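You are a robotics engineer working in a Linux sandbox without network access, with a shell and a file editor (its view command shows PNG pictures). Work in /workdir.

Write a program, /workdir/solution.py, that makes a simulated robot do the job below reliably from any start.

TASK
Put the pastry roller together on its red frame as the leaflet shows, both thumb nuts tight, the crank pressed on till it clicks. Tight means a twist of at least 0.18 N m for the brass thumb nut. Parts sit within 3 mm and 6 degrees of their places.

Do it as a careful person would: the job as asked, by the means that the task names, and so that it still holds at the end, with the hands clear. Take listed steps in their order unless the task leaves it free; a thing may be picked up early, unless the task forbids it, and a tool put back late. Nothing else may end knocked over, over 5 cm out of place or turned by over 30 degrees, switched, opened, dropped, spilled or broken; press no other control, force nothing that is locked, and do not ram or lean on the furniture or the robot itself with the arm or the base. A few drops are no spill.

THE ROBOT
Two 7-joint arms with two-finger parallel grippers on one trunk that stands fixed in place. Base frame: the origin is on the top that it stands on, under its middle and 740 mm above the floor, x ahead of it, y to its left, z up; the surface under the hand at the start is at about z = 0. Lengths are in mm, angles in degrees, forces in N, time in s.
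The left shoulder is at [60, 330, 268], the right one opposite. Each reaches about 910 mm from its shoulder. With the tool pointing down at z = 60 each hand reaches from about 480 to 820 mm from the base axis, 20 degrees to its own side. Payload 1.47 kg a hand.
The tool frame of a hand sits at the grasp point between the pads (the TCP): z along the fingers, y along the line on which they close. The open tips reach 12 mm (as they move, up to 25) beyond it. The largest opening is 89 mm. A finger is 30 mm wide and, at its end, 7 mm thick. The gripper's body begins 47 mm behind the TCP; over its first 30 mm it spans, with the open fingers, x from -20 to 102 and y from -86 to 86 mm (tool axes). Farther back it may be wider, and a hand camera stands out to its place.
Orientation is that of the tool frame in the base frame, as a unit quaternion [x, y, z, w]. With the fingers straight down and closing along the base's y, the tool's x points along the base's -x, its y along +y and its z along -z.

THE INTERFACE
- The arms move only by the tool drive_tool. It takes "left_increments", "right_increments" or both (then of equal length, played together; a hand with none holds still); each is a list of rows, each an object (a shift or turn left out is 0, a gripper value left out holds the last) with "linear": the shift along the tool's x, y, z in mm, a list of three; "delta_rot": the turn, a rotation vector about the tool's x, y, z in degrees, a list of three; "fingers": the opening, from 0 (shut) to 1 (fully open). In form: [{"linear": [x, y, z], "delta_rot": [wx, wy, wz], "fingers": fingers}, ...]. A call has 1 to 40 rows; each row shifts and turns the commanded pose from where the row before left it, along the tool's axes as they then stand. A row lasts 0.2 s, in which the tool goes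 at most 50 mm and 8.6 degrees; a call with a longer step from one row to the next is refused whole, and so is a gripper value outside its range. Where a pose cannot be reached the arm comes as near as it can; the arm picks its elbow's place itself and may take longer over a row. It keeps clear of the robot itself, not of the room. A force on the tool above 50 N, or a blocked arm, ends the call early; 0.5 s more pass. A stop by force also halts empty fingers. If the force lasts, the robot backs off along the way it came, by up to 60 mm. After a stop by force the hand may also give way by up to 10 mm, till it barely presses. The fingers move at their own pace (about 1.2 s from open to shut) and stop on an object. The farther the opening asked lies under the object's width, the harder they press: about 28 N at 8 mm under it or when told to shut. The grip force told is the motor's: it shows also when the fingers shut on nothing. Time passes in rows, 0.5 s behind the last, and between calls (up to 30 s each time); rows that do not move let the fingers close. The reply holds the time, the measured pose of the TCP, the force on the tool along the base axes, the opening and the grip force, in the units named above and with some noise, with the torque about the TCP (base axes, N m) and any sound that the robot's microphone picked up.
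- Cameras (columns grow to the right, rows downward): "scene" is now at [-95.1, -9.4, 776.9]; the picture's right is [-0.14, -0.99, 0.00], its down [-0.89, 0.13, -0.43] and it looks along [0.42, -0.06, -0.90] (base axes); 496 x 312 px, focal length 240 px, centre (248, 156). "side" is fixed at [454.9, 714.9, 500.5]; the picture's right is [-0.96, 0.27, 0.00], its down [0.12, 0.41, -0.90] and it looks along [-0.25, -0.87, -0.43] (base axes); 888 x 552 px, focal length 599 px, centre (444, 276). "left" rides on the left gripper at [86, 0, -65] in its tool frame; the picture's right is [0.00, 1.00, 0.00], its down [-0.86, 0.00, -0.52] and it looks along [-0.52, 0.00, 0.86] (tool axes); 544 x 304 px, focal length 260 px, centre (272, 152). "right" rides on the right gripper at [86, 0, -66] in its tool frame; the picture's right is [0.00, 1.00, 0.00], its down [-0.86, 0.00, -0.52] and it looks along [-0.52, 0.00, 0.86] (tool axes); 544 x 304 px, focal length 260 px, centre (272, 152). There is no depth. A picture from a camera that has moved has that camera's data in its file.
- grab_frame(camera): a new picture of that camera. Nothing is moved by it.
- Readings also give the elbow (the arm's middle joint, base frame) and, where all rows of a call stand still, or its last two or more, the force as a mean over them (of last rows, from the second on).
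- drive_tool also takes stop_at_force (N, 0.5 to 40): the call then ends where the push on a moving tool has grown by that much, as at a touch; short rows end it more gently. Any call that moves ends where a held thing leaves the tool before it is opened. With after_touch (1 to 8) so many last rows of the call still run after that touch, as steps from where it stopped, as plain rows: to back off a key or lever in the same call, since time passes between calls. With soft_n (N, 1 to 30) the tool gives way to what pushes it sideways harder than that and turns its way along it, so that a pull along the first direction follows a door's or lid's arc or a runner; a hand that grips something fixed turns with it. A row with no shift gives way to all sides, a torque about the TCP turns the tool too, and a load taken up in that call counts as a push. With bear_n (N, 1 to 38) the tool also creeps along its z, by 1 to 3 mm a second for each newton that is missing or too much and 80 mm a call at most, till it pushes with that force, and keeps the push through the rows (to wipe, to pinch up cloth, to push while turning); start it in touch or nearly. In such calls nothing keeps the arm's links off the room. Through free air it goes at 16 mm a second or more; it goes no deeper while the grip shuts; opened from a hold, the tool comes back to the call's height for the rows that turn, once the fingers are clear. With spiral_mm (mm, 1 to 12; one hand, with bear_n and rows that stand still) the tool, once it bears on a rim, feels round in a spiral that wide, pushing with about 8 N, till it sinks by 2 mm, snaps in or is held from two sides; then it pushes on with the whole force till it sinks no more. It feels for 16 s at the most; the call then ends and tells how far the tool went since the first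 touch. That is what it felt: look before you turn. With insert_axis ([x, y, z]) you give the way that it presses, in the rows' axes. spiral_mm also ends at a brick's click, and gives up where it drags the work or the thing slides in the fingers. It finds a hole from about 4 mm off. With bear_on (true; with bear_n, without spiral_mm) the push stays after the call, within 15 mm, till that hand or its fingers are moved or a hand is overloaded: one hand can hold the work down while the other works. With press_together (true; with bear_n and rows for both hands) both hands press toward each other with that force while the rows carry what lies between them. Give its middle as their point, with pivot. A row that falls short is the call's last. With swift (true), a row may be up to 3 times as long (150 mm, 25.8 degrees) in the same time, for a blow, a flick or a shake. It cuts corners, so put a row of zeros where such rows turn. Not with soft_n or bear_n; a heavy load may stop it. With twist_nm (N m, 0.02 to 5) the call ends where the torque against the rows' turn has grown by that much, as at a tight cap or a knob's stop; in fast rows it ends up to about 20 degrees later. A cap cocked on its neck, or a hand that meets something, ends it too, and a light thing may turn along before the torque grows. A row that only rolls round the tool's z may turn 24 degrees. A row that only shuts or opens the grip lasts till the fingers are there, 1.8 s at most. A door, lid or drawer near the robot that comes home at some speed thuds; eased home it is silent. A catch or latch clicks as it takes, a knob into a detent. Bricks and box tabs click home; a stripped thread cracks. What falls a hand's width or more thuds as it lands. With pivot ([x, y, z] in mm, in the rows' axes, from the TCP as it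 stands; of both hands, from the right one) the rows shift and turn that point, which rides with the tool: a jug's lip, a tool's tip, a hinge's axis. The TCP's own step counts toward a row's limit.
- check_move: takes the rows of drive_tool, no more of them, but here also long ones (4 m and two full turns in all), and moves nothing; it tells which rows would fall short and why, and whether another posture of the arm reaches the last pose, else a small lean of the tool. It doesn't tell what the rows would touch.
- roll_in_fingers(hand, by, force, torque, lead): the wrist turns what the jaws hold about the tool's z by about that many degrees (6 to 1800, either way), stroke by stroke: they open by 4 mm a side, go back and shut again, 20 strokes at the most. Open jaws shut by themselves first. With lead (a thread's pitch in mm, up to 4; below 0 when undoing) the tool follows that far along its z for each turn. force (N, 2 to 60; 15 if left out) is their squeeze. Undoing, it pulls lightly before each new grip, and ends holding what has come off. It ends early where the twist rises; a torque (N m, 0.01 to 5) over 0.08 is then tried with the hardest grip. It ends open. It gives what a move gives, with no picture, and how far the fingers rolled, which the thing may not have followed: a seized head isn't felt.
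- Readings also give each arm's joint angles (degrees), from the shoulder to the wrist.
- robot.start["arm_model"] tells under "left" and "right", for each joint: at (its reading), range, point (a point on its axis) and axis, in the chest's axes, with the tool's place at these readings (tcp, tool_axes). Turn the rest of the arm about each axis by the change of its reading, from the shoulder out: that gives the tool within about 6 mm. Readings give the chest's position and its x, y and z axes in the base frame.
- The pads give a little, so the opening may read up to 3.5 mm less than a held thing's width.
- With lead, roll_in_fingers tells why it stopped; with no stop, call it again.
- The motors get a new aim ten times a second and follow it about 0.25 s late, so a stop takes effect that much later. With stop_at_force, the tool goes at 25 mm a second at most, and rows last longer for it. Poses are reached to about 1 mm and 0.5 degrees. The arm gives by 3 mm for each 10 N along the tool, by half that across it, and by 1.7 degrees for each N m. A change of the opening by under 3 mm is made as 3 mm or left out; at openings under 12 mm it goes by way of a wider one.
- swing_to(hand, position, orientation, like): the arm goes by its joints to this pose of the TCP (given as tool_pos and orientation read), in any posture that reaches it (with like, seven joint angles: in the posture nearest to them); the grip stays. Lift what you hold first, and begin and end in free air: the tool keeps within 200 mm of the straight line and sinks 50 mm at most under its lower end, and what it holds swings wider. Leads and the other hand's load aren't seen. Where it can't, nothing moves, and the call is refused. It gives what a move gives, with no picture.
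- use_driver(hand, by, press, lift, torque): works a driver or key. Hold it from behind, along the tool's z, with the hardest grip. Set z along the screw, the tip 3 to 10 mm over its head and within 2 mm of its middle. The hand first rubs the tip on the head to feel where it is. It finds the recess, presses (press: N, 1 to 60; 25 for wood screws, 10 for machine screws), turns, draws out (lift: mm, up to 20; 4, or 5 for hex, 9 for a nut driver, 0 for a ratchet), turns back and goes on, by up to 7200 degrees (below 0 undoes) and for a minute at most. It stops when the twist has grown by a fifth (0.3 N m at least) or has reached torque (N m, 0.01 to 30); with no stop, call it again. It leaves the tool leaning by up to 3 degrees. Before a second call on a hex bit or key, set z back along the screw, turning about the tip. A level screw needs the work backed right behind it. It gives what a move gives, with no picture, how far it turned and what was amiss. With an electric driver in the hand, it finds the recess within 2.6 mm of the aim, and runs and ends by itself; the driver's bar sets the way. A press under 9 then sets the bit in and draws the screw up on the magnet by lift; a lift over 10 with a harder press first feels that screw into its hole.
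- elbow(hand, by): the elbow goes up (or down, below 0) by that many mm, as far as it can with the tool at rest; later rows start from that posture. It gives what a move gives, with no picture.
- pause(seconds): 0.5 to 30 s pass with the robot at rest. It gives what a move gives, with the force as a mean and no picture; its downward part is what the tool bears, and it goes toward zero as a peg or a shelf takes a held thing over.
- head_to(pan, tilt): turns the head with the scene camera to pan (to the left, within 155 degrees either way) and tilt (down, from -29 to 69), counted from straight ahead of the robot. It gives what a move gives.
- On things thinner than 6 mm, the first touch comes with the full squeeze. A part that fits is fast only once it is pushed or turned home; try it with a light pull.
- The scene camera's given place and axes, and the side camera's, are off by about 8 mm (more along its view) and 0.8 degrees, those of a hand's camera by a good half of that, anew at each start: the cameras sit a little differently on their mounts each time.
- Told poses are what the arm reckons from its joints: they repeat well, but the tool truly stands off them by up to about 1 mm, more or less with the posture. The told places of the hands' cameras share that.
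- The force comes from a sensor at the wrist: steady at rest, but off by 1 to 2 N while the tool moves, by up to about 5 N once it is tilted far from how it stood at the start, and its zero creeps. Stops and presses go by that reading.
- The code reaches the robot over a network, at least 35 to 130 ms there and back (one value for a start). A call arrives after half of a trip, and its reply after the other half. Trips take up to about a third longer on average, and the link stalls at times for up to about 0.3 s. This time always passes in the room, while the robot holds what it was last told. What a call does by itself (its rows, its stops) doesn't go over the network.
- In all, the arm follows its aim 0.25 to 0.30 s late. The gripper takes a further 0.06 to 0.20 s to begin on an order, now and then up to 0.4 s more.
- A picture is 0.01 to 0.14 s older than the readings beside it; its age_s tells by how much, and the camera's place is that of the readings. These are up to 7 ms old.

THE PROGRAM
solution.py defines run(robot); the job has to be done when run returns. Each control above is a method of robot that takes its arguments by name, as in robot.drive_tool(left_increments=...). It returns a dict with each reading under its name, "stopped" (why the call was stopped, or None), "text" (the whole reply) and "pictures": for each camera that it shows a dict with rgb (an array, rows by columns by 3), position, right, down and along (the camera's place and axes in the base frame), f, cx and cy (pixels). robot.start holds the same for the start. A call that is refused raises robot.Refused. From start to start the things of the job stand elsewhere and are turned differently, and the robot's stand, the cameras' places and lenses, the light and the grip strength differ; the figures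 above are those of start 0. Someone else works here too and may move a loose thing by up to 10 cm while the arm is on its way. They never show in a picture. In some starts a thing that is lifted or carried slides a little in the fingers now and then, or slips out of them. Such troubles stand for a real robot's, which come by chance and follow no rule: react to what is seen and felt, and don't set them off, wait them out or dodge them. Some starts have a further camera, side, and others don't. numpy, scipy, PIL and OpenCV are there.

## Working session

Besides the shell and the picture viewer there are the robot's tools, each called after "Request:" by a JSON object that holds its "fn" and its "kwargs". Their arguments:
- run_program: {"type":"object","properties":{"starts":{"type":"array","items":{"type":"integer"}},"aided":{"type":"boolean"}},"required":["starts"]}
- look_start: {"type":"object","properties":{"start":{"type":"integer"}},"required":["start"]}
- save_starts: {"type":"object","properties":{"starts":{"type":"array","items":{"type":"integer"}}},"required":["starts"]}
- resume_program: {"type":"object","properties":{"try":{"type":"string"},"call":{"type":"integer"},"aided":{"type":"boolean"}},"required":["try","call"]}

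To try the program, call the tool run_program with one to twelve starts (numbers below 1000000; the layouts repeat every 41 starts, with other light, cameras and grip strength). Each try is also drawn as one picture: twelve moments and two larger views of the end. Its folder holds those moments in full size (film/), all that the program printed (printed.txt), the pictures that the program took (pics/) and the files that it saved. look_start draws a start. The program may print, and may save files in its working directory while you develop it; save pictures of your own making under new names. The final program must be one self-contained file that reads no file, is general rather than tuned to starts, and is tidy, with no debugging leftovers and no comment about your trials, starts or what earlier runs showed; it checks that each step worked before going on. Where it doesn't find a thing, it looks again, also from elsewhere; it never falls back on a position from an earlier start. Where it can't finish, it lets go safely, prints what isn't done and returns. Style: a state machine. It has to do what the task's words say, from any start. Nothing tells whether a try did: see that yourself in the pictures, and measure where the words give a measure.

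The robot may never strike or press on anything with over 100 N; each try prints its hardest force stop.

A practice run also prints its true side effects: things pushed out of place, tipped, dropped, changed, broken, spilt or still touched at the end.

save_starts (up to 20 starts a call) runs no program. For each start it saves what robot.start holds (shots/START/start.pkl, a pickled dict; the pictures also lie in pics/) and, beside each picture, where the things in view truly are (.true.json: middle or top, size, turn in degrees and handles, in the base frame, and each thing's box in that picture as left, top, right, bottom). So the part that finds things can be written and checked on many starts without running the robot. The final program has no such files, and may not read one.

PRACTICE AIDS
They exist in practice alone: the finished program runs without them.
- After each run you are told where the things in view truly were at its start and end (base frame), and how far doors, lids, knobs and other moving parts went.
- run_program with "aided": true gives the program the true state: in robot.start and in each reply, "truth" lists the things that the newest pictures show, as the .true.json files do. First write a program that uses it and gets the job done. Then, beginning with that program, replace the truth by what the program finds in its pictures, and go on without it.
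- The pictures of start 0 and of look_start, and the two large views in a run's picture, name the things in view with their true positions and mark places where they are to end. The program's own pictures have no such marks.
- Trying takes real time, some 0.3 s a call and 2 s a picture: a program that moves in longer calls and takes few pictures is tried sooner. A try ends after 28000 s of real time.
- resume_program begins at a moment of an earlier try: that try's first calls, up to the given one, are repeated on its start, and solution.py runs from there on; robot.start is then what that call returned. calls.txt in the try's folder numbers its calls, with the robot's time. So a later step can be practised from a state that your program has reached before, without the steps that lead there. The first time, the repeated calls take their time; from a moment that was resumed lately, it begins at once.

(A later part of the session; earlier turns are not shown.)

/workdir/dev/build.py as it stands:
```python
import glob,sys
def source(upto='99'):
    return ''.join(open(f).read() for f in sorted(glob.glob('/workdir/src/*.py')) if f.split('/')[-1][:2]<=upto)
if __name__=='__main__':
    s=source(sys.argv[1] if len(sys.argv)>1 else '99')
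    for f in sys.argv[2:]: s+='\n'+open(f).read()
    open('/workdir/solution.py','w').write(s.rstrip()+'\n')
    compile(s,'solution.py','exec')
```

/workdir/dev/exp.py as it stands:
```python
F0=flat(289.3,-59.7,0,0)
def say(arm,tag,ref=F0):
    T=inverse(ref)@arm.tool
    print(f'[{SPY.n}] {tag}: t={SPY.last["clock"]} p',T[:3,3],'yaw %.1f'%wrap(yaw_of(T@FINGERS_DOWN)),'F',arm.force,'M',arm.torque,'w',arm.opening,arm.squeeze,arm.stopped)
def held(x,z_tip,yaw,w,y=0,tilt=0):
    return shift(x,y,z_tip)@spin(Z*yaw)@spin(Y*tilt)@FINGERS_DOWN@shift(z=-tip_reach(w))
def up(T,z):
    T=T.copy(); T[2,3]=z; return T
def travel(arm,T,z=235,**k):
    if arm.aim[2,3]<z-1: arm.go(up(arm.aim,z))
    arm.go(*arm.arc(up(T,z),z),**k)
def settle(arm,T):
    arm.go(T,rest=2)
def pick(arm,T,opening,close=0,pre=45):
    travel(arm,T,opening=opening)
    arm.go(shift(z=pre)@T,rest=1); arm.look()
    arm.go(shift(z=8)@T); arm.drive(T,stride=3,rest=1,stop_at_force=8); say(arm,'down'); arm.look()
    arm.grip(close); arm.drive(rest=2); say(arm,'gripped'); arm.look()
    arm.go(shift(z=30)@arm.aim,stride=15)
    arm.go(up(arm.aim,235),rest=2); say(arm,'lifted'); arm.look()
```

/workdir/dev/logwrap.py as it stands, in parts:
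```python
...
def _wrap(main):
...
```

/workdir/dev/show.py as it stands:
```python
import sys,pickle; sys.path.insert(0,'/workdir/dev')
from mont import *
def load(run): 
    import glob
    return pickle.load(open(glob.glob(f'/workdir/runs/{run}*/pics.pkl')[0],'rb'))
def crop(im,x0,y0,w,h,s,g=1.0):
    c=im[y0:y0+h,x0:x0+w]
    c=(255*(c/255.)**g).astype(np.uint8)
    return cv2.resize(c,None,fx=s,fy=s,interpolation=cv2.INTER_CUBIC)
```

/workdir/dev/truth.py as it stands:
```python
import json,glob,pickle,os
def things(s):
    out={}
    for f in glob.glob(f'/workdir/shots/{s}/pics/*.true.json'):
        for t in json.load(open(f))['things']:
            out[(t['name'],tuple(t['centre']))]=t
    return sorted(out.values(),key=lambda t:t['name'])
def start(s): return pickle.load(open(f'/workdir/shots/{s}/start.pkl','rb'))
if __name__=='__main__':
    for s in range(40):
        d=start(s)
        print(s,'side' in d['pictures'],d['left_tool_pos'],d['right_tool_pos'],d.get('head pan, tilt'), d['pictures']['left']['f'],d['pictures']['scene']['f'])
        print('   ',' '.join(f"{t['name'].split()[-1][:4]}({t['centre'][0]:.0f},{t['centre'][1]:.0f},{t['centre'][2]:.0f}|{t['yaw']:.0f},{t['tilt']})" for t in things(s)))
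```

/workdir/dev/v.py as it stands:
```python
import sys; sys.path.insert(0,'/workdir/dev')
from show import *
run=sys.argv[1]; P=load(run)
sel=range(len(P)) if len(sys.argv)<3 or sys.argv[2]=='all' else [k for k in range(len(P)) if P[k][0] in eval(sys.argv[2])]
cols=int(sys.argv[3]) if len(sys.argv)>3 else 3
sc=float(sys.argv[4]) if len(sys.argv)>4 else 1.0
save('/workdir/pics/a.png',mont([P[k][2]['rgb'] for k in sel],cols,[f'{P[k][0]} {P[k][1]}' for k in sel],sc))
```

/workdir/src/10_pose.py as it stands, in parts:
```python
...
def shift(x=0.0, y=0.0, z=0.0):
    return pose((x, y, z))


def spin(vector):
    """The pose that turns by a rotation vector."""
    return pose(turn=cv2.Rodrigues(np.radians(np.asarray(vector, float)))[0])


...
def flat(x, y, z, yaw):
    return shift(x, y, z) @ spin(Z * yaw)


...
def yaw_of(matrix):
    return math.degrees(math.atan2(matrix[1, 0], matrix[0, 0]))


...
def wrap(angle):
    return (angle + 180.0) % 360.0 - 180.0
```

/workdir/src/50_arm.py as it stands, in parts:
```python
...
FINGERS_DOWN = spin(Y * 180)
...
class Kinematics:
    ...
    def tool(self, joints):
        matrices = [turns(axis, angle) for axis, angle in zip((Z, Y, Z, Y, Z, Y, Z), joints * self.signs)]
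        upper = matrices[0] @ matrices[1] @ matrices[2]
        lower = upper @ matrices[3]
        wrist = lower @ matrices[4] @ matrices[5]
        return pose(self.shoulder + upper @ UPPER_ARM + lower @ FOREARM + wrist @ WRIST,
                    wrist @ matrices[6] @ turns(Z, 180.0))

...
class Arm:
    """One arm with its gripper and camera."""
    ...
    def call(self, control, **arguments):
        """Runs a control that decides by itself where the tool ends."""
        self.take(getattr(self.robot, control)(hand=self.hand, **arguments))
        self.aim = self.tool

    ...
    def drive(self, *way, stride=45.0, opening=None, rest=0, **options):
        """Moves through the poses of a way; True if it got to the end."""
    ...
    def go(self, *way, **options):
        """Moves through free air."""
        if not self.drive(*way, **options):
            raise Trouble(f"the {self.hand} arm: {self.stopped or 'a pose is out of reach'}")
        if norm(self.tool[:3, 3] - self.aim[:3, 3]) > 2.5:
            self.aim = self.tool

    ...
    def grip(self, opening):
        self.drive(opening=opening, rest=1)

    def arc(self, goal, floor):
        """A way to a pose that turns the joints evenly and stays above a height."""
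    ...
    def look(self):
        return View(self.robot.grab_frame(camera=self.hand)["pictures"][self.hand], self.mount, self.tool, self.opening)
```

View /workdir/pics/a.png

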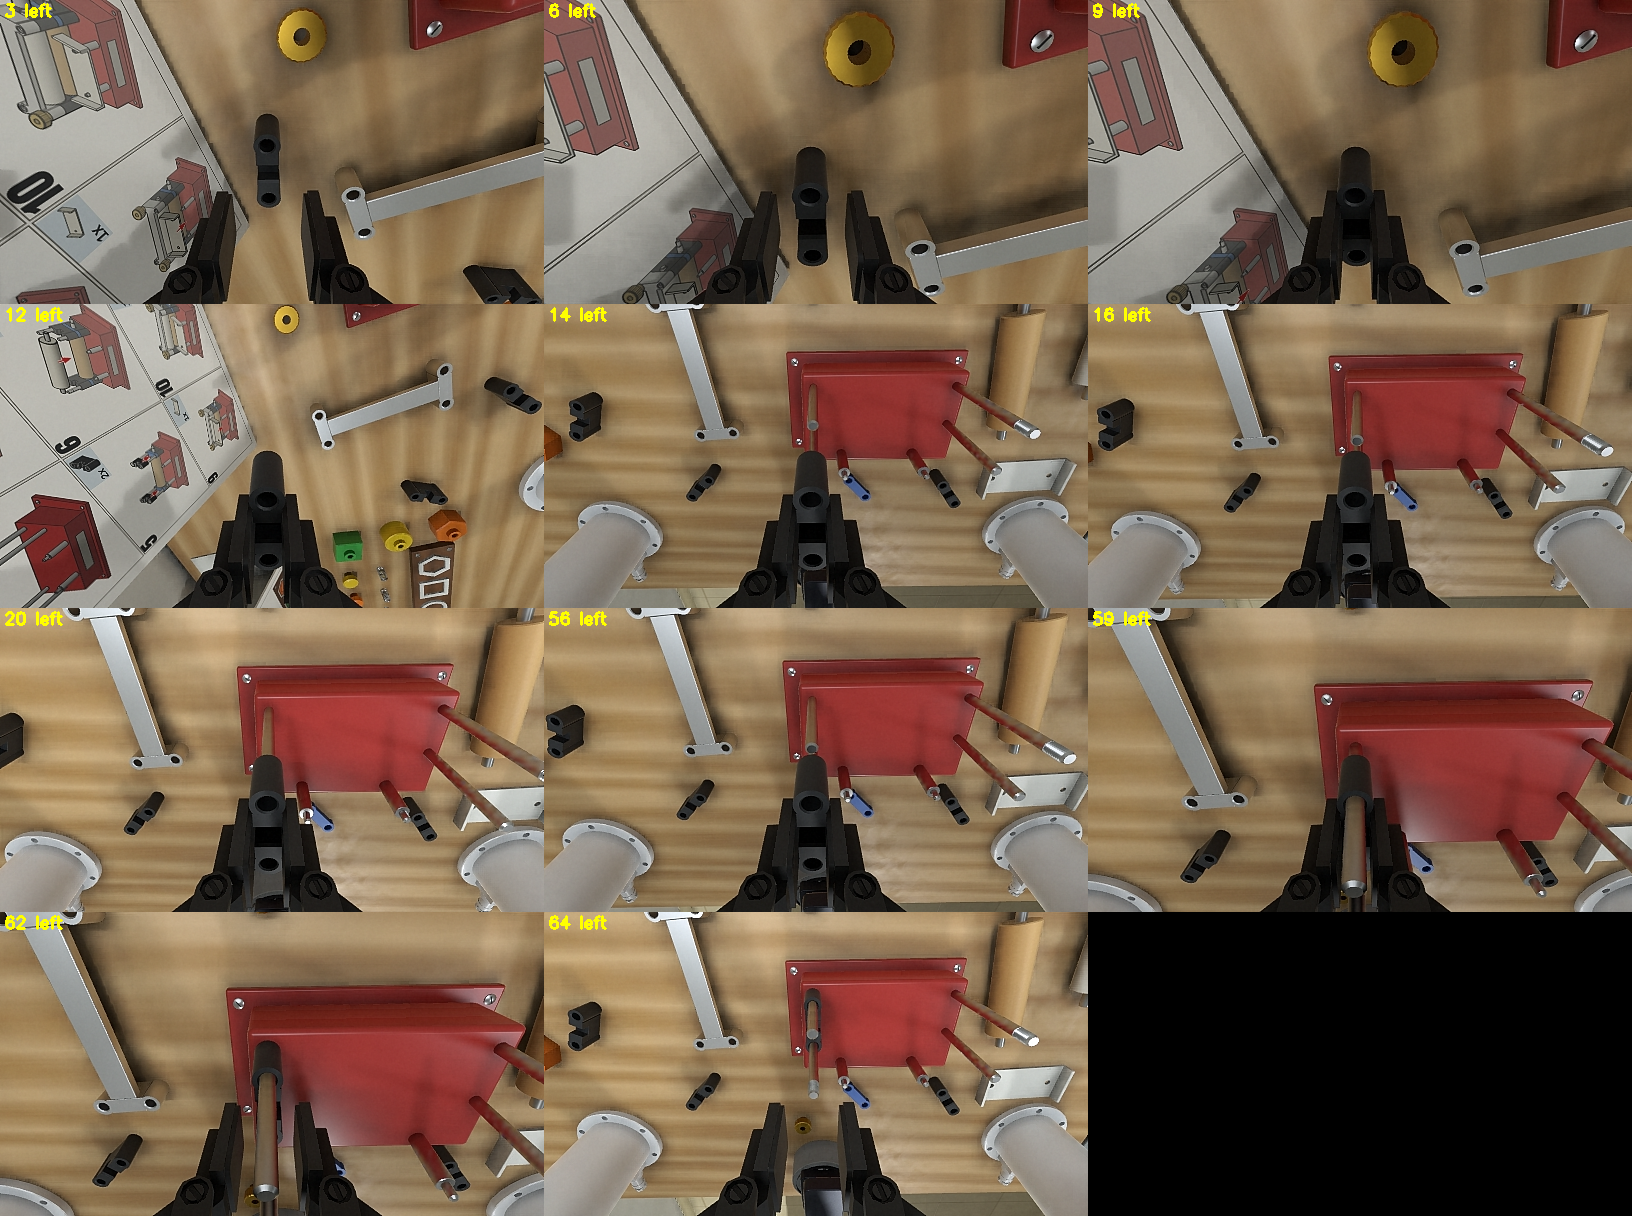

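```bash
cd /workdir && cat >> dev/exp.py <<'E'
def choose(arms,src,dst,grasps,flips=(0,180)):
    best=None
    for arm in arms:
        for G in grasps:
            for f in flips:
                S=src@spin(Z*f)
                c=arm.kinematics.best(S@G)[1]+arm.kinematics.best(dst@G)[1]
                if best is None or c<best[0]: best=(c,arm,S,G)
    print('choose',best[0],best[1].hand,yaw_of(best[2]@best[3]@FINGERS_DOWN),yaw_of(dst@best[3]@FINGERS_DOWN))
    return best[1:]
def park(arm):
    s=1 if arm.hand=='left' else -1
    travel(arm,flat(300,s*520,300,180+s*40)@FINGERS_DOWN,z=300)
def move(arms,src,dst,grasps,opening,entry,drop=0,flips=(0,180),release=None,fine=30):
    arm,S,G=choose(arms,src,dst,grasps,flips)
    for o in arms:
        if o is not arm and abs(o.tool[1,3])<440: park(o)
    pick(arm,S@G,opening)
    w=arm.opening
    travel(arm,dst@G)
    arm.go(shift(z=entry+6)@dst@G,rest=2); say(arm,'hover'); arm.look()
    low=max(entry-fine,drop)
    ok=arm.drive(shift(z=low)@dst@G,stride=2,stop_at_force=7,rest=2); say(arm,'in')
    if ok and low>drop: ok=arm.drive(shift(z=drop)@dst@G,stride=5,stop_at_force=7,rest=2); say(arm,'seat')
    arm.look()
    arm.grip(release or w+12); arm.drive(rest=1); say(arm,'open'); arm.look()
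    arm.go(shift(z=40)@arm.aim,stride=15); arm.go(up(arm.aim,235),rest=1); arm.look()
    arm.call('elbow',by=200)
    return arm
E
cat > dev/e2.py <<'E'
def main(robot):
    A=L,R=Arm(robot,'left'),Arm(robot,'right')
    GB=[held(0,18,y,14) for y in (180,0)]
    move(A,flat(150,-175,0,37),F0@shift(0,-70,54.5),GB,34,162-54.5,drop=21)
    D=flat(320,-207,17.8,101)@shift(y=9.5)
    GR=[held(0,-9,90,36,y=-12),held(0,-9,-90,36,y=12)]
    move(A,D,F0@shift(0,0,78),GR,56,14,drop=-1,flips=(0,))
    GS=[held(0,1.5,y,14) for y in (180,0)]
    move(A,flat(401,-126,0,65),F0@shift(0,-70,84.5),GS,34,162-84.5,drop=13)
    move(A,flat(146,-51,0,41),F0@shift(0,70,84.5),GS,34,162-84.5,drop=13)
    move(A,flat(266,285,0,153),F0@shift(0,70,93.5),GB,34,162-93.5,drop=-1)
    move(A,flat(165,166,0,134),F0@shift(0,-70,93.5),GB,34,162-93.5,drop=-1)
    move(A,flat(362,-294,17.8,98),F0@shift(0,0,117),GR,56,14,drop=-1)
    move(A,flat(314,134,0,94),F0@shift(0,0,123.5),[held(0,12,y,21) for y in (90,-90)],44,162-123.5,drop=-1)
run=_wrap(main)
E
python3 dev/build.py 99 dev/logwrap.py dev/exp.py dev/e2.py
```

```text
(no output)
```

Request:
{"fn": "resume_program", "kwargs": {"try": "010_start0", "call": 64}}

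```text
start 0: the program ran to its end; ended at 104 s after 1 calls; force stops 0; side effects: none; picture: runs/011_start0/film.png
truly, at the start (base frame, mm): bearing block middle [266.0, 285.0, 15.0], turned 63.0 degrees; bearing block middle [434.0, 80.0, 15.0], turned -17.0 degrees; roller spacer middle [401.0, -126.0, 5.0], turned 155.0 degrees; bearing block middle [150.0, -175.0, 15.0], turned 127.0 degrees; bearing block middle [165.0, 166.0, 15.0], turned 44.0 degrees; roller spacer middle [146.0, -51.0, 5.0], turned -49.0 degrees; wooden drive roller middle [320.0, -207.0, 18.0], turned -79.0 degrees; white top roller middle [362.0, -294.0, 18.0], turned -82.0 degrees; roller bridge middle [314.0, 134.0, 12.0], turned -176.0 degrees; feed chute middle [161.0, -287.0, 9.0], turned -87.0 degrees; brass thumb nut middle [94.0, 30.0, 9.0], turned -5.0 degrees; brass thumb nut middle [394.0, 12.0, 9.0], turned 163.0 degrees; roller crank middle [371.0, -379.0, 10.0], turned 15.0 degrees; pastry roller leaflet middle [568.0, -67.0, 133.0], turned -90.0 degrees; pink tiffin tier middle [275.0, -560.0, 15.0], turned 0.0 degrees; blue tiffin lid middle [275.0, -688.0, 14.0], turned 0.0 degrees
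truly, at the end (base frame, mm): bearing block middle [266.0, 285.0, 15.0], turned 63.0 degrees; bearing block middle [290.0, 10.0, 70.0], turned 90.0 degrees; roller spacer middle [401.0, -126.0, 5.0], turned 155.0 degrees; bearing block middle [150.0, -175.0, 15.0], turned 127.0 degrees; bearing block middle [165.0, 166.0, 15.0], turned 44.0 degrees; roller spacer middle [146.0, -51.0, 5.0], turned -49.0 degrees; wooden drive roller middle [320.0, -207.0, 18.0], turned -79.0 degrees; white top roller middle [362.0, -294.0, 18.0], turned -82.0 degrees; roller bridge middle [314.0, 134.0, 12.0], turned -176.0 degrees; feed chute middle [161.0, -287.0, 9.0], turned -87.0 degrees; brass thumb nut middle [94.0, 30.0, 9.0], turned -5.0 degrees; brass thumb nut middle [394.0, 12.0, 9.0], turned 163.0 degrees; roller crank middle [371.0, -379.0, 10.0], turned 15.0 degrees; pink tiffin tier middle [275.0, -560.0, 15.0], turned 0.0 degrees; blue tiffin lid middle [275.0, -688.0, 14.0], turned 0.0 degrees; pastry roller leaflet middle [568.0, -67.0, 133.0], turned -90.0 degrees
4.5),GB,34,162-54.5,drop=21)
    ~~~~^^^^^^^^^^^^^^^^^^^^^^^^^^^^^^^^^^^^^^^^^^^^^^^^^^^^^^^^^^^^^^^^^^^
  File "solution.py", line 586, in move
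    pick(arm,S@G,opening)
    ~~~~^^^^^^^^^^^^^^^^^
  File "solution.py", line 563, in pick
    travel(arm,T,opening=opening)
    ~~~~~~^^^^^^^^^^^^^^^^^^^^^^^
  File "solution.py", line 559, in travel
    arm.go(*arm.arc(up(T,z),z),**k)
    ~~~~~~^^^^^^^^^^^^^^^^^^^^^^^^^
  File "solution.py", line 484, in go
    raise Trouble(f"the {self.hand} arm: {self.stopped or 'a pose is out of reach'}")
<run_path>.Trouble: the left arm: a pose is out of reach
<run_path>.Trouble: the left arm: a pose is out of reach
real 189 cpu 0
```

```bash
cd /workdir && cat runs/011_start0/out.txt | cut -c1-320 | head; cat runs/011_start0/calls.txt | tail -3 | cut -c1-300; python3 - <<'E'
import pickle
for c in pickle.load(open('/workdir/runs/011_start0/log.pkl','rb')): print(c[3]['text']); print(len(c[2]['left_increments']))
E
```

```text
choose 0.00671785399341056 left -143.0 0.0
  [1] TEXT left hand out of reach, approached as far as the arm can: row 9 (row 9: the arm would meet the other arm; short by 24.0 mm and 4.0 degrees)
Traceback (most recent call last):
  File "solution.py", line 540, in run
    try: main(SPY)
         ~~~~^^^^^
  File "solution.py", line 602, in main
    move(A,flat(150,-175,0,37),F0@shift(0,-70,54.5),GB,34,162-54.5,drop=21)
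    ~~~~^^^^^^^^^^^^^^^^^^^^^^^^^^^^^^^^^^^^^^^^^^^^^^^^^^^^^^^^^^^^^^^^^^^
  File "solution.py", line 586, in move
63 100.9 s drive_tool
64 101.0 s grab_frame
65 103.5 s drive_tool
clock: 103.5
left_tool_pos: [169.3, -160.4, 234.5]
left_orientation: [0.958, 0.287, -0.007, -0.001]
left_contact_force: [-0.1, 0.1, 0.0]
left_ft_torque: [-0.02, -0.02, -0.01]
left_grip_width: 34.4
left_grip_force: 0.1
left_joint angles: [47.7, 7.0, 30.8, 108.6, -3.1, 65.4, 113.1]
left_elbow: [94.0, 251.9, 552.9]
left hand out of reach, approached as far as the arm can: row 9 (row 9: the arm would meet the other arm; short by 24.0 mm and 4.0 degrees)
right_tool_pos: [371.1, -471.9, 346.9]
right_orientation: [0.0, 1.0, 0.0, 0.0]
right_contact_force: [0.1, 0.1, -0.1]
right_ft_torque: [-0.02, 0.02, 0.0]
right_grip_width: 88.8
right_grip_force: 0.0
right_joint angles: [-60.4, -30.4, 26.6, 122.1, 13.2, 85.7, 141.9]
right_elbow: [27.0, -225.0, 545.0]
left joints allow a turn about the tool's z of: [0.0, -20.0]
chest position: [-0.1, -0.1, 267.9]
chest axes: [[1.0, 0.0, 0.0], [0.0, 1.0, 0.0], [0.0, 0.0, 1.0]]
head pan, tilt: [-8.3, 64.6]
9
```

```bash
cd /workdir && python3 - <<'E'
s=open('dev/exp.py').read()
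s=s.replace("                if best is None or c<best[0]","                if arm.hand=='left' and S[1,3]<-100 or arm.hand=='right' and S[1,3]>100: c+=5\n                if best is None or c<best[0]")
open('dev/exp.py','w').write(s)
E
python3 dev/build.py 99 dev/logwrap.py dev/exp.py dev/e2.py
```

```text
(no output)
```

Request:
{"fn": "resume_program", "kwargs": {"try": "010_start0", "call": 64}}

```text
start 0: the program ran to its end; ended at 104 s after 1 calls; force stops 0; side effects: none; picture: runs/012_start0/film.png
truly, at the start (base frame, mm): bearing block middle [266.0, 285.0, 15.0], turned 63.0 degrees; bearing block middle [434.0, 80.0, 15.0], turned -17.0 degrees; roller spacer middle [401.0, -126.0, 5.0], turned 155.0 degrees; bearing block middle [150.0, -175.0, 15.0], turned 127.0 degrees; bearing block middle [165.0, 166.0, 15.0], turned 44.0 degrees; roller spacer middle [146.0, -51.0, 5.0], turned -49.0 degrees; wooden drive roller middle [320.0, -207.0, 18.0], turned -79.0 degrees; white top roller middle [362.0, -294.0, 18.0], turned -82.0 degrees; roller bridge middle [314.0, 134.0, 12.0], turned -176.0 degrees; feed chute middle [161.0, -287.0, 9.0], turned -87.0 degrees; brass thumb nut middle [94.0, 30.0, 9.0], turned -5.0 degrees; brass thumb nut middle [394.0, 12.0, 9.0], turned 163.0 degrees; roller crank middle [371.0, -379.0, 10.0], turned 15.0 degrees; pastry roller leaflet middle [568.0, -67.0, 133.0], turned -90.0 degrees; pink tiffin tier middle [275.0, -560.0, 15.0], turned 0.0 degrees; blue tiffin lid middle [275.0, -688.0, 14.0], turned 0.0 degrees
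truly, at the end (base frame, mm): bearing block middle [266.0, 285.0, 15.0], turned 63.0 degrees; bearing block middle [290.0, 10.0, 70.0], turned 90.0 degrees; roller spacer middle [401.0, -126.0, 5.0], turned 155.0 degrees; bearing block middle [150.0, -175.0, 15.0], turned 127.0 degrees; bearing block middle [165.0, 166.0, 15.0], turned 44.0 degrees; roller spacer middle [146.0, -51.0, 5.0], turned -49.0 degrees; wooden drive roller middle [320.0, -207.0, 18.0], turned -79.0 degrees; white top roller middle [362.0, -294.0, 18.0], turned -82.0 degrees; roller bridge middle [314.0, 134.0, 12.0], turned -176.0 degrees; feed chute middle [161.0, -287.0, 9.0], turned -87.0 degrees; brass thumb nut middle [94.0, 30.0, 9.0], turned -5.0 degrees; brass thumb nut middle [394.0, 12.0, 9.0], turned 163.0 degrees; roller crank middle [371.0, -379.0, 10.0], turned 15.0 degrees; pink tiffin tier middle [275.0, -560.0, 15.0], turned 0.0 degrees; pastry roller leaflet middle [568.0, -67.0, 133.0], turned -90.0 degrees; blue tiffin lid middle [275.0, -688.0, 14.0], turned 0.0 degrees
4.5),GB,34,162-54.5,drop=21)
    ~~~~^^^^^^^^^^^^^^^^^^^^^^^^^^^^^^^^^^^^^^^^^^^^^^^^^^^^^^^^^^^^^^^^^^^
  File "solution.py", line 587, in move
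    pick(arm,S@G,opening)
    ~~~~^^^^^^^^^^^^^^^^^
  File "solution.py", line 563, in pick
    travel(arm,T,opening=opening)
    ~~~~~~^^^^^^^^^^^^^^^^^^^^^^^
  File "solution.py", line 559, in travel
    arm.go(*arm.arc(up(T,z),z),**k)
    ~~~~~~^^^^^^^^^^^^^^^^^^^^^^^^^
  File "solution.py", line 484, in go
    raise Trouble(f"the {self.hand} arm: {self.stopped or 'a pose is out of reach'}")
<run_path>.Trouble: the left arm: a pose is out of reach
<run_path>.Trouble: the left arm: a pose is out of reach
real 5 cpu 0
```

```bash
cd /workdir && sed -i 's/flat(300,s\*520,300,180+s\*40)/flat(300,s*720,320,180+s*58)/; s/abs(o.tool\[1,3\])<440/abs(o.tool[1,3])<600/' dev/exp.py && python3 dev/build.py 99 dev/logwrap.py dev/exp.py dev/e2.py
```

```text
(no output)
```

Request:
{"fn": "resume_program", "kwargs": {"try": "010_start0", "call": 64}}

```text
start 0: the program ran to its end; ended at 109 s after 2 calls; force stops 0; side effects: none; picture: runs/013_start0/film.png
truly, at the start (base frame, mm): bearing block middle [266.0, 285.0, 15.0], turned 63.0 degrees; bearing block middle [434.0, 80.0, 15.0], turned -17.0 degrees; roller spacer middle [401.0, -126.0, 5.0], turned 155.0 degrees; bearing block middle [150.0, -175.0, 15.0], turned 127.0 degrees; bearing block middle [165.0, 166.0, 15.0], turned 44.0 degrees; roller spacer middle [146.0, -51.0, 5.0], turned -49.0 degrees; wooden drive roller middle [320.0, -207.0, 18.0], turned -79.0 degrees; white top roller middle [362.0, -294.0, 18.0], turned -82.0 degrees; roller bridge middle [314.0, 134.0, 12.0], turned -176.0 degrees; feed chute middle [161.0, -287.0, 9.0], turned -87.0 degrees; brass thumb nut middle [94.0, 30.0, 9.0], turned -5.0 degrees; brass thumb nut middle [394.0, 12.0, 9.0],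 turned 163.0 degrees; roller crank middle [371.0, -379.0, 10.0], turned 15.0 degrees; pastry roller leaflet middle [568.0, -67.0, 133.0], turned -90.0 degrees; pink tiffin tier middle [275.0, -560.0, 15.0], turned 0.0 degrees; blue tiffin lid middle [275.0, -688.0, 14.0], turned 0.0 degrees
truly, at the end (base frame, mm): bearing block middle [266.0, 285.0, 15.0], turned 63.0 degrees; bearing block middle [290.0, 10.0, 70.0], turned 90.0 degrees; roller spacer middle [401.0, -126.0, 5.0], turned 155.0 degrees; bearing block middle [150.0, -175.0, 15.0], turned 127.0 degrees; bearing block middle [165.0, 166.0, 15.0], turned 44.0 degrees; roller spacer middle [146.0, -51.0, 5.0], turned -49.0 degrees; wooden drive roller middle [320.0, -207.0, 18.0], turned -79.0 degrees; white top roller middle [362.0, -294.0, 18.0], turned -82.0 degrees; roller bridge middle [314.0, 134.0, 12.0], turned -176.0 degrees; feed chute middle [161.0, -287.0, 9.0], turned -87.0 degrees; brass thumb nut middle [94.0, 30.0, 9.0], turned -5.0 degrees; brass thumb nut middle [394.0, 12.0, 9.0], turned 163.0 degrees; roller crank middle [371.0, -379.0, 10.0], turned 15.0 degrees; blue tiffin lid middle [275.0, -688.0, 14.0], turned 0.0 degrees; tiffin carrier leaflet middle [519.0, -820.0, 133.0], turned -90.0 degrees; pink tiffin tier middle [275.0, -560.0, 15.0], turned 0.0 degrees
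4.5),GB,34,162-54.5,drop=21)
    ~~~~^^^^^^^^^^^^^^^^^^^^^^^^^^^^^^^^^^^^^^^^^^^^^^^^^^^^^^^^^^^^^^^^^^^
  File "solution.py", line 587, in move
    pick(arm,S@G,opening)
    ~~~~^^^^^^^^^^^^^^^^^
  File "solution.py", line 563, in pick
    travel(arm,T,opening=opening)
    ~~~~~~^^^^^^^^^^^^^^^^^^^^^^^
  File "solution.py", line 559, in travel
    arm.go(*arm.arc(up(T,z),z),**k)
    ~~~~~~^^^^^^^^^^^^^^^^^^^^^^^^^
  File "solution.py", line 484, in go
    raise Trouble(f"the {self.hand} arm: {self.stopped or 'a pose is out of reach'}")
<run_path>.Trouble: the left arm: a pose is out of reach
<run_path>.Trouble: the left arm: a pose is out of reach
real 9 cpu 0
```

```bash
cd /workdir && cat runs/013_start0/out.txt | cut -c1-320 | head -3; python3 - <<'E'
import pickle
for c in pickle.load(open('/workdir/runs/013_start0/log.pkl','rb'))[-1:]: print(c[3]['text'])
E
```

```text
choose 5.00671785399341 left 36.99999999999998 180.0
  [2] TEXT left hand out of reach, approached as far as the arm can: row 14 (row 14: the arm would meet the other arm; short by 10.0 mm and 6.0 degrees)
Traceback (most recent call last):
clock: 108.7
left_tool_pos: [197.8, -132.3, 233.5]
left_orientation: [-0.607, 0.795, 0.007, -0.013]
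left_contact_force: [-0.1, -0.1, 0.1]
left_ft_torque: [0.01, -0.01, -0.02]
left_grip_width: 34.4
left_grip_force: 0.0
left_joint angles: [51.0, 2.6, 22.0, 113.1, 0.9, 64.7, -32.8]
left_elbow: [83.9, 269.0, 557.9]
left hand out of reach, approached as far as the arm can: row 14 (row 14: the arm would meet the other arm; short by 10.0 mm and 6.0 degrees)
right_tool_pos: [300.2, -719.9, 300.4]
right_orientation: [0.874, -0.486, 0.0, -0.002]
right_contact_force: [0.5, 0.2, -0.2]
right_ft_torque: [-0.02, 0.08, 0.01]
right_grip_width: 88.8
right_grip_force: 0.1
right_joint angles: [-53.4, -4.1, -4.8, 109.5, -0.1, 74.7, -0.1]
right_elbow: [75.0, -357.9, 564.0]
left joints allow a turn about the tool's z of: [140.0, -200.0]
chest position: [-0.1, -0.1, 267.9]
chest axes: [[1.0, 0.0, 0.0], [0.0, 1.0, 0.0], [0.0, 0.0, 1.0]]
head pan, tilt: [-8.3, 64.6]
```

View /workdir/runs/013_start0/film.png

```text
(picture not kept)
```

```bash
cd /workdir && python3 - <<'E'
import sys; sys.path.insert(0,'/workdir/dev')
from truth import *
import numpy as np
K=('bearing block','roller spacer','roller bridge','brass thumb nut','feed chute','roller crank','white top roller','wooden drive roller')
rows=[]
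for s in range(40):
    T=[t for t in things(s) if t['name'] in K]
    if len(T)!=13: print('start',s,'only',len(T))
    for t in T:
        c=np.array(t['centre'][:2])
        for n,b in (('R',(60,-330)),('L',(60,330)),('M',(0,0))):
            d=c-b; r=np.hypot(*d)
            if r<(215 if n!='M' else 125): 
                a=np.degrees(np.arctan2(d[1],d[0]))
                long=t['yaw']+(90 if t['name'] in K[:2] else 0)
                rows.append((n,t['name'].split()[-1],round(r),round(a),round((long-a+90)%180-90),s))
for n in 'RLM':
    print(n,' '.join(f'{k}(r{r},a{a},rel{l},s{s})' for m,k,r,a,l,s in sorted(rows,key=lambda r:r[2]) if m==n))
E
```

```text
R chute(r100,a105,rel70,s18) chute(r110,a23,rel70,s0) spacer(r112,a46,rel46,s3) chute(r118,a62,rel-71,s8) nut(r121,a35,rel24,s2) chute(r129,a-3,rel78,s16) block(r131,a38,rel-53,s26) chute(r132,a25,rel30,s13) chute(r139,a70,rel-50,s30) chute(r141,a102,rel42,s21) chute(r141,a99,rel79,s36) crank(r142,a6,rel-14,s14) block(r142,a-21,rel-8,s37) block(r143,a62,rel-8,s22) crank(r143,a-2,rel17,s31) chute(r144,a19,rel65,s19) chute(r145,a23,rel69,s1) block(r146,a18,rel37,s38) chute(r147,a20,rel-69,s35) block(r151,a29,rel16,s27) spacer(r152,a0,rel28,s27) chute(r153,a66,rel79,s9) block(r153,a49,rel-22,s36) spacer(r154,a-34,rel29,s3) chute(r154,a72,rel-53,s15) chute(r155,a-67,rel77,s26) chute(r158,a76,rel77,s10) block(r160,a-20,rel59,s11) block(r161,a62,rel86,s38) chute(r164,a-42,rel1,s28) block(r165,a55,rel-6,s2) block(r167,a31,rel86,s22) block(r167,a4,rel-57,s26) chute(r168,a0,rel20,s4) chute(r168,a46,rel54,s12) chute(r171,a70,rel31,s7) block(r172,a-33,rel-76,s2) chute(r172,a62,rel20,s33) chute(r173,a-57,rel65,s38) block(r177,a46,rel-71,s6) chute(r178,a-15,rel-83,s20) block(r179,a60,rel-23,s0) block(r182,a90,rel20,s11) chute(r182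,a41,rel-36,s17) chute(r183,a-82,rel-14,s29) chute(r185,a-52,rel-69,s27) crank(r191,a-13,rel50,s17) spacer(r193,a50,rel-44,s13) nut(r196,a34,rel38,s29) chute(r198,a81,rel-79,s25) chute(r207,a72,rel35,s23) chute(r209,a-52,rel49,s11) crank(r211,a-33,rel47,s10) roller(r215,a-22,rel-62,s29)
L spacer(r104,a-70,rel7,s34) nut(r106,a-42,rel-47,s15) block(r120,a-77,rel27,s1) block(r125,a-54,rel64,s16) nut(r125,a11,rel-25,s18) spacer(r125,a-18,rel-42,s21) nut(r128,a-53,rel46,s31) block(r131,a-3,rel-73,s33) spacer(r141,a-35,rel16,s23) block(r143,a-32,rel57,s30) block(r143,a-8,rel61,s31) block(r144,a-39,rel-43,s10) block(r148,a-12,rel-61,s24) block(r149,a-53,rel50,s14) nut(r150,a-38,rel-40,s8) nut(r153,a-46,rel-52,s9) block(r153,a-68,rel64,s19) block(r153,a-55,rel21,s24) bridge(r159,a-59,rel-48,s4) block(r168,a-49,rel82,s1) spacer(r169,a-61,rel79,s16) block(r170,a-57,rel-32,s7) spacer(r174,a-10,rel38,s34) nut(r176,a-67,rel55,s25) spacer(r178,a-9,rel20,s1) block(r179,a-53,rel-62,s18) spacer(r179,a-76,rel81,s20) block(r180,a-86,rel48,s14) block(r181,a-21,rel3,s17) nut(r188,a-38,rel56,s6) block(r188,a-75,rel-59,s8) block(r193,a-40,rel10,s32) block(r194,a-35,rel-61,s12) block(r195,a-57,rel11,s0) block(r200,a-33,rel-52,s31) nut(r202,a-53,rel40,s9) nut(r205,a-59,rel-37,s33) nut(r207,a-16,rel-29,s4) spacer(r209,a-84,rel-19,s10) nut(r210,a-69,rel72,s12) block(r211,a-12,rel-15,s0) block(r211,a-13,rel-9,s25) nut(r211,a-56,rel74,s34) spacer(r212,a-32,rel-27,s24)
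M block(r87,a5,rel-66,s10) nut(r99,a18,rel-23,s0) block(r114,a79,rel-77,s30) chute(r119,a8,rel-77,s24) block(r121,a-20,rel-89,s26) chute(r122,a-26,rel-70,s14) nut(r123,a-6,rel84,s38)
```

```bash
cd /workdir && cat > dev/e3.py <<'E'
def main(robot):
    import re
    A=L,R=Arm(robot,'left'),Arm(robot,'right')
    base=np.array([60,-330,0.])
    L.go(*L.arc(flat(300,0,260,180)@FINGERS_DOWN,260),opening=30)
    for j1 in (-100,-60,-20):
        p=base+480*np.array([math.cos(math.radians(j1)),math.sin(math.radians(j1)),0])+Z*340
        R.go(*R.arc(flat(*p,180+j1)@FINGERS_DOWN,340)); print('right',R.joints)
        for z in (30,235):
          for a in (20,55,90):
            out=[]
            for rel in (180,90,-90):
                d=np.array([math.cos(math.radians(a)),math.sin(math.radians(a)),0])
                yaw=a+rel
                T=lambda r,z:flat(*(base+r*d+Z*z),yaw)@FINGERS_DOWN
                way=[L.aim@spin(Z*-wrap(yaw-180)/2),T(290,260),T(290,z),T(200,z),T(60,z)]
                txt=robot._r.check_move(left_increments=L.rows(way,400,90))['text']
                print(j1,z,a,rel,len(L.rows(way,400,90)),txt[:300].replace('\n',' | '))
run=_wrap(main)
E
python3 dev/build.py 99 dev/logwrap.py dev/exp.py dev/e3.py
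```

```text
(no output)
```

Request:
{"fn": "resume_program", "kwargs": {"try": "010_start0", "call": 64}}

```text
start 0: the program ran to its end; ended at 118 s after 58 calls; force stops 0; side effects: none; picture: runs/014_start0/film.png
truly, at the start (base frame, mm): bearing block middle [266.0, 285.0, 15.0], turned 63.0 degrees; bearing block middle [434.0, 80.0, 15.0], turned -17.0 degrees; roller spacer middle [401.0, -126.0, 5.0], turned 155.0 degrees; bearing block middle [150.0, -175.0, 15.0], turned 127.0 degrees; bearing block middle [165.0, 166.0, 15.0], turned 44.0 degrees; roller spacer middle [146.0, -51.0, 5.0], turned -49.0 degrees; wooden drive roller middle [320.0, -207.0, 18.0], turned -79.0 degrees; white top roller middle [362.0, -294.0, 18.0], turned -82.0 degrees; roller bridge middle [314.0, 134.0, 12.0], turned -176.0 degrees; feed chute middle [161.0, -287.0, 9.0], turned -87.0 degrees; brass thumb nut middle [94.0, 30.0, 9.0], turned -5.0 degrees; brass thumb nut middle [394.0, 12.0, 9.0], turned 163.0 degrees; roller crank middle [371.0, -379.0, 10.0], turned 15.0 degrees; pastry roller leaflet middle [568.0, -67.0, 133.0], turned -90.0 degrees; pink tiffin tier middle [275.0, -560.0, 15.0], turned 0.0 degrees; blue tiffin lid middle [275.0, -688.0, 14.0], turned 0.0 degrees
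truly, at the end (base frame, mm): bearing block middle [266.0, 285.0, 15.0], turned 63.0 degrees; bearing block middle [290.0, 10.0, 70.0], turned 90.0 degrees; roller spacer middle [401.0, -126.0, 5.0], turned 155.0 degrees; bearing block middle [150.0, -175.0, 15.0], turned 127.0 degrees; bearing block middle [165.0, 166.0, 15.0], turned 44.0 degrees; roller spacer middle [146.0, -51.0, 5.0], turned -49.0 degrees; wooden drive roller middle [320.0, -207.0, 18.0], turned -79.0 degrees; white top roller middle [362.0, -294.0, 18.0], turned -82.0 degrees; roller bridge middle [314.0, 134.0, 12.0], turned -176.0 degrees; feed chute middle [161.0, -287.0, 9.0], turned -87.0 degrees; brass thumb nut middle [94.0, 30.0, 9.0], turned -5.0 degrees; brass thumb nut middle [394.0, 12.0, 9.0], turned 163.0 degrees; roller crank middle [371.0, -379.0, 10.0], turned 15.0 degrees; pastry roller leaflet middle [568.0, -67.0, 133.0], turned -90.0 degrees; pink tiffin tier middle [275.0, -560.0, 15.0], turned 0.0 degrees; tiffin carrier leaflet middle [519.0, -820.0, 133.0], turned -90.0 degrees
-20 235 90 -90 5 left hand would fall short: row 5 (row 5: the arm would meet the other arm; short by 121.0 mm and 0.0 degrees; no clear posture reaches the last pose from here)
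real 90 cpu 0
```

```bash
cd /workdir && sed -e 's/left hand would fall short://; s/the arm would meet//g; s/degrees/d/g; s/no clear posture reaches the last pose from here//; s/short by//g' runs/014_start0/out.txt | cut -c1-150
```

```text
right [-73.8   0.5 -26.   98.1   0.1  81.7   0.1]
-100 30 20 180 5  row 5 (row 5:  the other arm;  117.0 mm and 0.0 d; )
-100 30 20 90 5  row 5 (row 5:  the other arm;  117.0 mm and 0.0 d; )
-100 30 20 -90 5  row 5 (row 5:  the other arm;  118.0 mm and 0.0 d; )
-100 30 55 180 5  row 5 (row 5:  the other arm;  74.0 mm and 0.0 d; )
-100 30 55 90 5  row 5 (row 5:  the robot's body;  83.0 mm and 0.0 d; )
-100 30 55 -90 5  row 4, 5 (row 4:  the robot's body;  79.0 mm and 0.0 d; )
-100 30 90 180 5  row 3, 4, 5 (row 3:  the robot's body;  46.0 mm and 0.0 d; )
-100 30 90 90 5  row 3, 4, 5 (row 3:  the robot's body;  46.0 mm and 0.0 d; )
-100 30 90 -90 5  row 3, 4, 5 (row 3:  the robot's body;  46.0 mm and 0.0 d; )
-100 235 20 180 5  row 5 (row 5:  the other arm;  139.0 mm and 0.0 d; )
-100 235 20 90 5  row 4, 5 (row 4:  the other arm;  6.0 mm and 0.0 d; )
-100 235 20 -90 5  row 4, 5 (row 4:  the other arm;  7.0 mm and 0.0 d; )
-100 235 55 180 5  row 5 (row 5:  the other arm;  109.0 mm and 0.0 d; )
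-100 235 55 90 5  row 5 (row 5:  the other arm;  104.0 mm and 0.0 d; )
-100 235 55 -90 5  row 4, 5 (row 4:  the robot's body;  84.0 mm and 0.0 d; )
-100 235 90 180 5  row 5 (row 5:  the other arm;  64.0 mm and 0.0 d; )
-100 235 90 90 5  row 5 (row 5:  the other arm;  73.0 mm and 0.0 d; )
-100 235 90 -90 5  row 5 (row 5:  the other arm;  73.0 mm and 0.0 d; )
right [-51.7   0.4  -8.4  98.1  -0.1  81.6   0. ]
-60 30 20 180 5  row 5 (row 5:  the other arm;  115.0 mm and 0.0 d; )
-60 30 20 90 5  row 5 (row 5:  the other arm;  115.0 mm and 0.0 d; )
-60 30 20 -90 5  row 5 (row 5:  the other arm;  128.0 mm and 0.0 d; )
-60 30 55 180 5  row 5 (row 5:  the other arm;  105.0 mm and 0.0 d; )
-60 30 55 90 5  row 5 (row 5:  the other arm;  105.0 mm and 0.0 d; )
-60 30 55 -90 5  row 4, 5 (row 4:  the robot's body;  79.0 mm and 0.0 d; )
-60 30 90 180 5  row 3, 4, 5 (row 3:  the robot's body;  46.0 mm and 0.0 d; )
-60 30 90 90 5  row 3, 4, 5 (row 3:  the robot's body;  46.0 mm and 0.0 d; )
-60 30 90 -90 5  row 3, 4, 5 (row 3:  the robot's body;  46.0 mm and 0.0 d; )
-60 235 20 180 5  row 5 (row 5:  the other arm;  137.0 mm and 0.0 d; )
-60 235 20 90 5  row 5 (row 5:  the other arm;  143.0 mm and 0.0 d; )
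-60 235 20 -90 5  row 5 (row 5:  the other arm;  143.0 mm and 0.0 d; )
-60 235 55 180 5  row 5 (row 5:  the other arm;  128.0 mm and 0.0 d; )
-60 235 55 90 5  row 5 (row 5:  the other arm;  133.0 mm and 0.0 d; )
-60 235 55 -90 5  row 4, 5 (row 4:  the robot's body;  84.0 mm and 0.0 d; )
-60 235 90 180 5  row 5 (row 5:  the other arm;  93.0 mm and 0.0 d; )
-60 235 90 90 5  row 5 (row 5:  the other arm;  86.0 mm and 0.0 d; )
-60 235 90 -90 5  row 5 (row 5:  the other arm;  86.0 mm and 0.0 d; )
right [-29.9   0.1   9.9  98.4  -0.1  81.5   0. ]
-20 30 20 180 5  row 5 (row 5:  the other arm;  93.0 mm and 0.0 d; )
-20 30 20 90 5  row 5 (row 5:  the other arm;  93.0 mm and 0.0 d; )
-20 30 20 -90 5  row 5 (row 5:  the other arm;  122.0 mm and 0.0 d; )
-20 30 55 180 5  row 5 (row 5:  the other arm;  117.0 mm and 0.0 d; )
-20 30 55 90 5  row 5 (row 5:  the other arm;  117.0 mm and 0.0 d; )
-20 30 55 -90 5  row 4, 5 (row 4:  the robot's body;  79.0 mm and 0.0 d; )
-20 30 90 180 5  row 3, 4, 5 (row 3:  the robot's body;  46.0 mm and 0.0 d; )
-20 30 90 90 5  row 3, 4, 5 (row 3:  the robot's body;  46.0 mm and 0.0 d; )
-20 30 90 -90 5  row 3, 4, 5 (row 3:  the robot's body;  46.0 mm and 0.0 d; )
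-20 235 20 180 5  row 5 (row 5:  the other arm;  109.0 mm and 0.0 d; )
-20 235 20 90 5  row 5 (row 5:  the other arm;  102.0 mm and 0.0 d; )
-20 235 20 -90 5  row 5 (row 5:  the other arm;  102.0 mm and 0.0 d; )
-20 235 55 180 5  row 5 (row 5:  the other arm;  140.0 mm and 0.0 d; )
-20 235 55 90 5  row 4, 5 (row 4:  the other arm;  7.0 mm and 0.0 d; )
-20 235 55 -90 5  row 4, 5 (row 4:  the robot's body;  84.0 mm and 0.0 d; )
-20 235 90 180 5  row 5 (row 5:  the other arm;  118.0 mm and 0.0 d; )
-20 235 90 90 5  row 5 (row 5:  the other arm;  121.0 mm and 0.0 d; )
-20 235 90 -90 5  row 5 (row 5:  the other arm;  121.0 mm and 0.0 d; )
real 90 cpu 0
```

```bash
cd /workdir && cat >> dev/exp.py <<'E'
def relay(arm,src,dst,G,opening):
    T=src@G; back=T@shift(z=-60)
    travel(arm,back,opening=opening); arm.go(back,rest=1); arm.look()
    arm.go(T@shift(z=-8)); arm.drive(T,stride=3,rest=1,stop_at_force=8); say(arm,'down'); arm.look()
    arm.grip(0); arm.drive(rest=2); say(arm,'gripped'); arm.look()
    arm.go(shift(z=40)@T,stride=15)
    travel(arm,dst@G); arm.look()
    arm.go(shift(z=8)@dst@G); arm.drive(shift(z=-2)@dst@G,stride=2,stop_at_force=4,rest=2); say(arm,'set')
    arm.grip(opening); arm.look(); arm.go(arm.aim@shift(z=-50)); arm.look()
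E
python3 - <<'E'
s=open('/workdir/dev/e2.py').read()
s=s.replace("    move(A,flat(150,-175,0,37),","    park(L)\n    relay(R,flat(150,-175,0,37),flat(250,-440,0,0),held(0,16,180,14,tilt=-25),34)\n    move(A,flat(250,-440,0,0),")
open('/workdir/dev/e2.py','w').write(s)
import sys; sys.path.insert(0,'/workdir/dev')
import build; exec(build.source()); exec(open('/workdir/dev/exp.py').read())
print(held(0,16,180,14,tilt=-25).round(2))
E
python3 dev/build.py 99 dev/logwrap.py dev/exp.py dev/e2.py
```

```text
[[ 0.91 -0.   -0.42 10.56]
 [-0.   -1.    0.   -0.  ]
 [-0.42  0.   -0.91 38.66]
 [ 0.    0.    0.    1.  ]]
```

Request:
{"fn": "resume_program", "kwargs": {"try": "010_start0", "call": 64}}

```text
start 0: the program ran to its end; ended at 162 s after 48 calls; force stops 1, the hardest at 50 N; side effects: none; picture: runs/015_start0/film.png
truly, at the start (base frame, mm): bearing block middle [266.0, 285.0, 15.0], turned 63.0 degrees; bearing block middle [434.0, 80.0, 15.0], turned -17.0 degrees; roller spacer middle [401.0, -126.0, 5.0], turned 155.0 degrees; bearing block middle [150.0, -175.0, 15.0], turned 127.0 degrees; bearing block middle [165.0, 166.0, 15.0], turned 44.0 degrees; roller spacer middle [146.0, -51.0, 5.0], turned -49.0 degrees; wooden drive roller middle [320.0, -207.0, 18.0], turned -79.0 degrees; white top roller middle [362.0, -294.0, 18.0], turned -82.0 degrees; roller bridge middle [314.0, 134.0, 12.0], turned -176.0 degrees; feed chute middle [161.0, -287.0, 9.0], turned -87.0 degrees; brass thumb nut middle [94.0, 30.0, 9.0], turned -5.0 degrees; brass thumb nut middle [394.0, 12.0, 9.0], turned 163.0 degrees; roller crank middle [371.0, -379.0, 10.0], turned 15.0 degrees; pastry roller leaflet middle [568.0, -67.0,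 133.0], turned -90.0 degrees; pink tiffin tier middle [275.0, -560.0, 15.0], turned 0.0 degrees; blue tiffin lid middle [275.0, -688.0, 14.0], turned 0.0 degrees
truly, at the end (base frame, mm): bearing block middle [266.0, 285.0, 15.0], turned 63.0 degrees; bearing block middle [290.0, 10.0, 70.0], turned 90.0 degrees; roller spacer middle [401.0, -126.0, 5.0], turned 155.0 degrees; bearing block middle [411.0, -58.0, 22.0], turned -66.0 degrees; bearing block middle [165.0, 166.0, 15.0], turned 44.0 degrees; roller spacer middle [146.0, -51.0, 5.0], turned -49.0 degrees; wooden drive roller middle [320.0, -207.0, 18.0], turned -79.0 degrees; white top roller middle [362.0, -294.0, 18.0], turned -82.0 degrees; roller bridge middle [314.0, 134.0, 12.0], turned -176.0 degrees; feed chute middle [161.0, -287.0, 9.0], turned -87.0 degrees; brass thumb nut middle [94.0, 30.0, 9.0], turned -5.0 degrees; brass thumb nut middle [394.0, 12.0, 9.0], turned 163.0 degrees; roller crank middle [371.0, -379.0, 10.0], turned 15.0 degrees; pastry roller leaflet middle [568.0, -67.0, 133.0], turned -90.0 degrees; orange stamp plunger middle [310.0, 710.0, 34.0], turned -70.0 degrees; yellow stamp plunger middle [390.0, 710.0, 34.0], turned -90.0 degrees
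ps=(0,))
    ~~~~^^^^^^^^^^^^^^^^^^^^^^^^^^^^^^^^^^^^^^^^^^^^^^^^^^
  File "solution.py", line 587, in move
    pick(arm,S@G,opening)
    ~~~~^^^^^^^^^^^^^^^^^
  File "solution.py", line 564, in pick
    arm.go(shift(z=pre)@T,rest=1); arm.look()
    ~~~~~~^^^^^^^^^^^^^^^^^^^^^^^
  File "solution.py", line 484, in go
    raise Trouble(f"the {self.hand} arm: {self.stopped or 'a pose is out of reach'}")
<run_path>.Trouble: the right arm: stopped in row 5 (right hand): the force on the tool passed its limit at 50 N (the readings are from after the stop); the commanded pose is now the measured one
<run_path>.Trouble: the right arm: stopped in row 5 (right hand): the force on the tool passed its limit at 50 N (the readings are from after the stop); the commanded pose is now the measured one
real 80 cpu 0
```

```bash
cd /workdir && cat runs/015_start0/out.txt | cut -c1-220 | head -24; python3 dev/v.py 015 all 4 0.8
```

```text
  [7] TEXT stopped in row 4 (right hand): the force on the tool changed by as much as was asked; the commanded pose now lies on the row's line, as far along as the tool got
[7] down: t=121.4 p [-125.5 -104.5   44.2] yaw -142.9 F [1.1 0.6 0.1] M [-0.04  0.09 -0.02] w 34.0 0.0 stopped in row 4 (right hand): the force on the tool changed by as much as was asked; the commanded pose now lies on 
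[10] gripped: t=124.0 p [-125.6 -104.5   44.3] yaw -142.9 F [ 0.3 -0.1  0.9] M [ 0.03  0.02 -0.01] w 14.7 27.8 None
  [17] TEXT stopped in row 4 (right hand): the force on the tool changed by as much as was asked; the commanded pose now lies on the row's line, as far along as the tool got
[17] set: t=132.5 p [ -28.4 -379.9   44.4] yaw 180.0 F [-0.1  0.2  1.5] M [-0.03 -0.07  0.01] w 14.7 28.4 stopped in row 4 (right hand): the force on the tool changed by as much as was asked; the commanded pose now lies 
choose 4.565174994696083 right 180.0 180.0
[27] down: t=141.8 p [ -39.7 -380.4   42.3] yaw 179.9 F [ 0.5  0.  -0.2] M [0.01 0.08 0.01] w 34.0 0.0 None
[30] gripped: t=144.4 p [ -39.7 -380.4   42.3] yaw 179.9 F [ 0.4 -0.2 -0.2] M [0.03 0.08 0.01] w 14.7 27.9 None
[33] lifted: t=147.3 p [ -39.5 -380.8  234.6] yaw 180.0 F [ 0.4 -0.1 -0.4] M [0.02 0.06 0.  ] w 14.7 27.7 None
[36] hover: t=151.4 p [ -0.6 -70.7 210.9] yaw 179.9 F [ 0.3 -0.1 -0.2] M [0.01 0.04 0.  ] w 14.7 28.0 None
  [38] TEXT stopped in row 7 (right hand): the force on the tool changed by as much as was asked; the commanded pose now lies on the row's line, as far along as the tool got
[38] in: t=153.5 p [  0.5 -69.9 204.2] yaw 179.9 F [0.4 0.1 0.4] M [-0.03  0.09  0.01] w 14.7 27.7 stopped in row 7 (right hand): the force on the tool changed by as much as was asked; the commanded pose now lies on the 
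[41] open: t=155.6 p [ -0.6 -70.4 204.3] yaw 179.9 F [0.5 0.1 0. ] M [0.   0.08 0.01] w 26.9 0.1 None
  [46] TEXT right hand out of reach, approached as far as the arm can: row 1
choose 0.9725972873428357 right -169.00000000000003 90.0
  [48] TEXT stopped in row 5 (right hand): the force on the tool passed its limit at 50 N (the readings are from after the stop); the commanded pose is now the measured one
Traceback (most recent call last):
  File "solution.py", line 540, in run
    try: main(SPY)
         ~~~~^^^^^
  File "solution.py", line 617, in main
    move(A,D,F0@shift(0,0,78),GR,56,14,drop=-1,flips=(0,))
    ~~~~^^^^^^^^^^^^^^^^^^^^^^^^^^^^^^^^^^^^^^^^^^^^^^^^^^
  File "solution.py", line 587, in move
```

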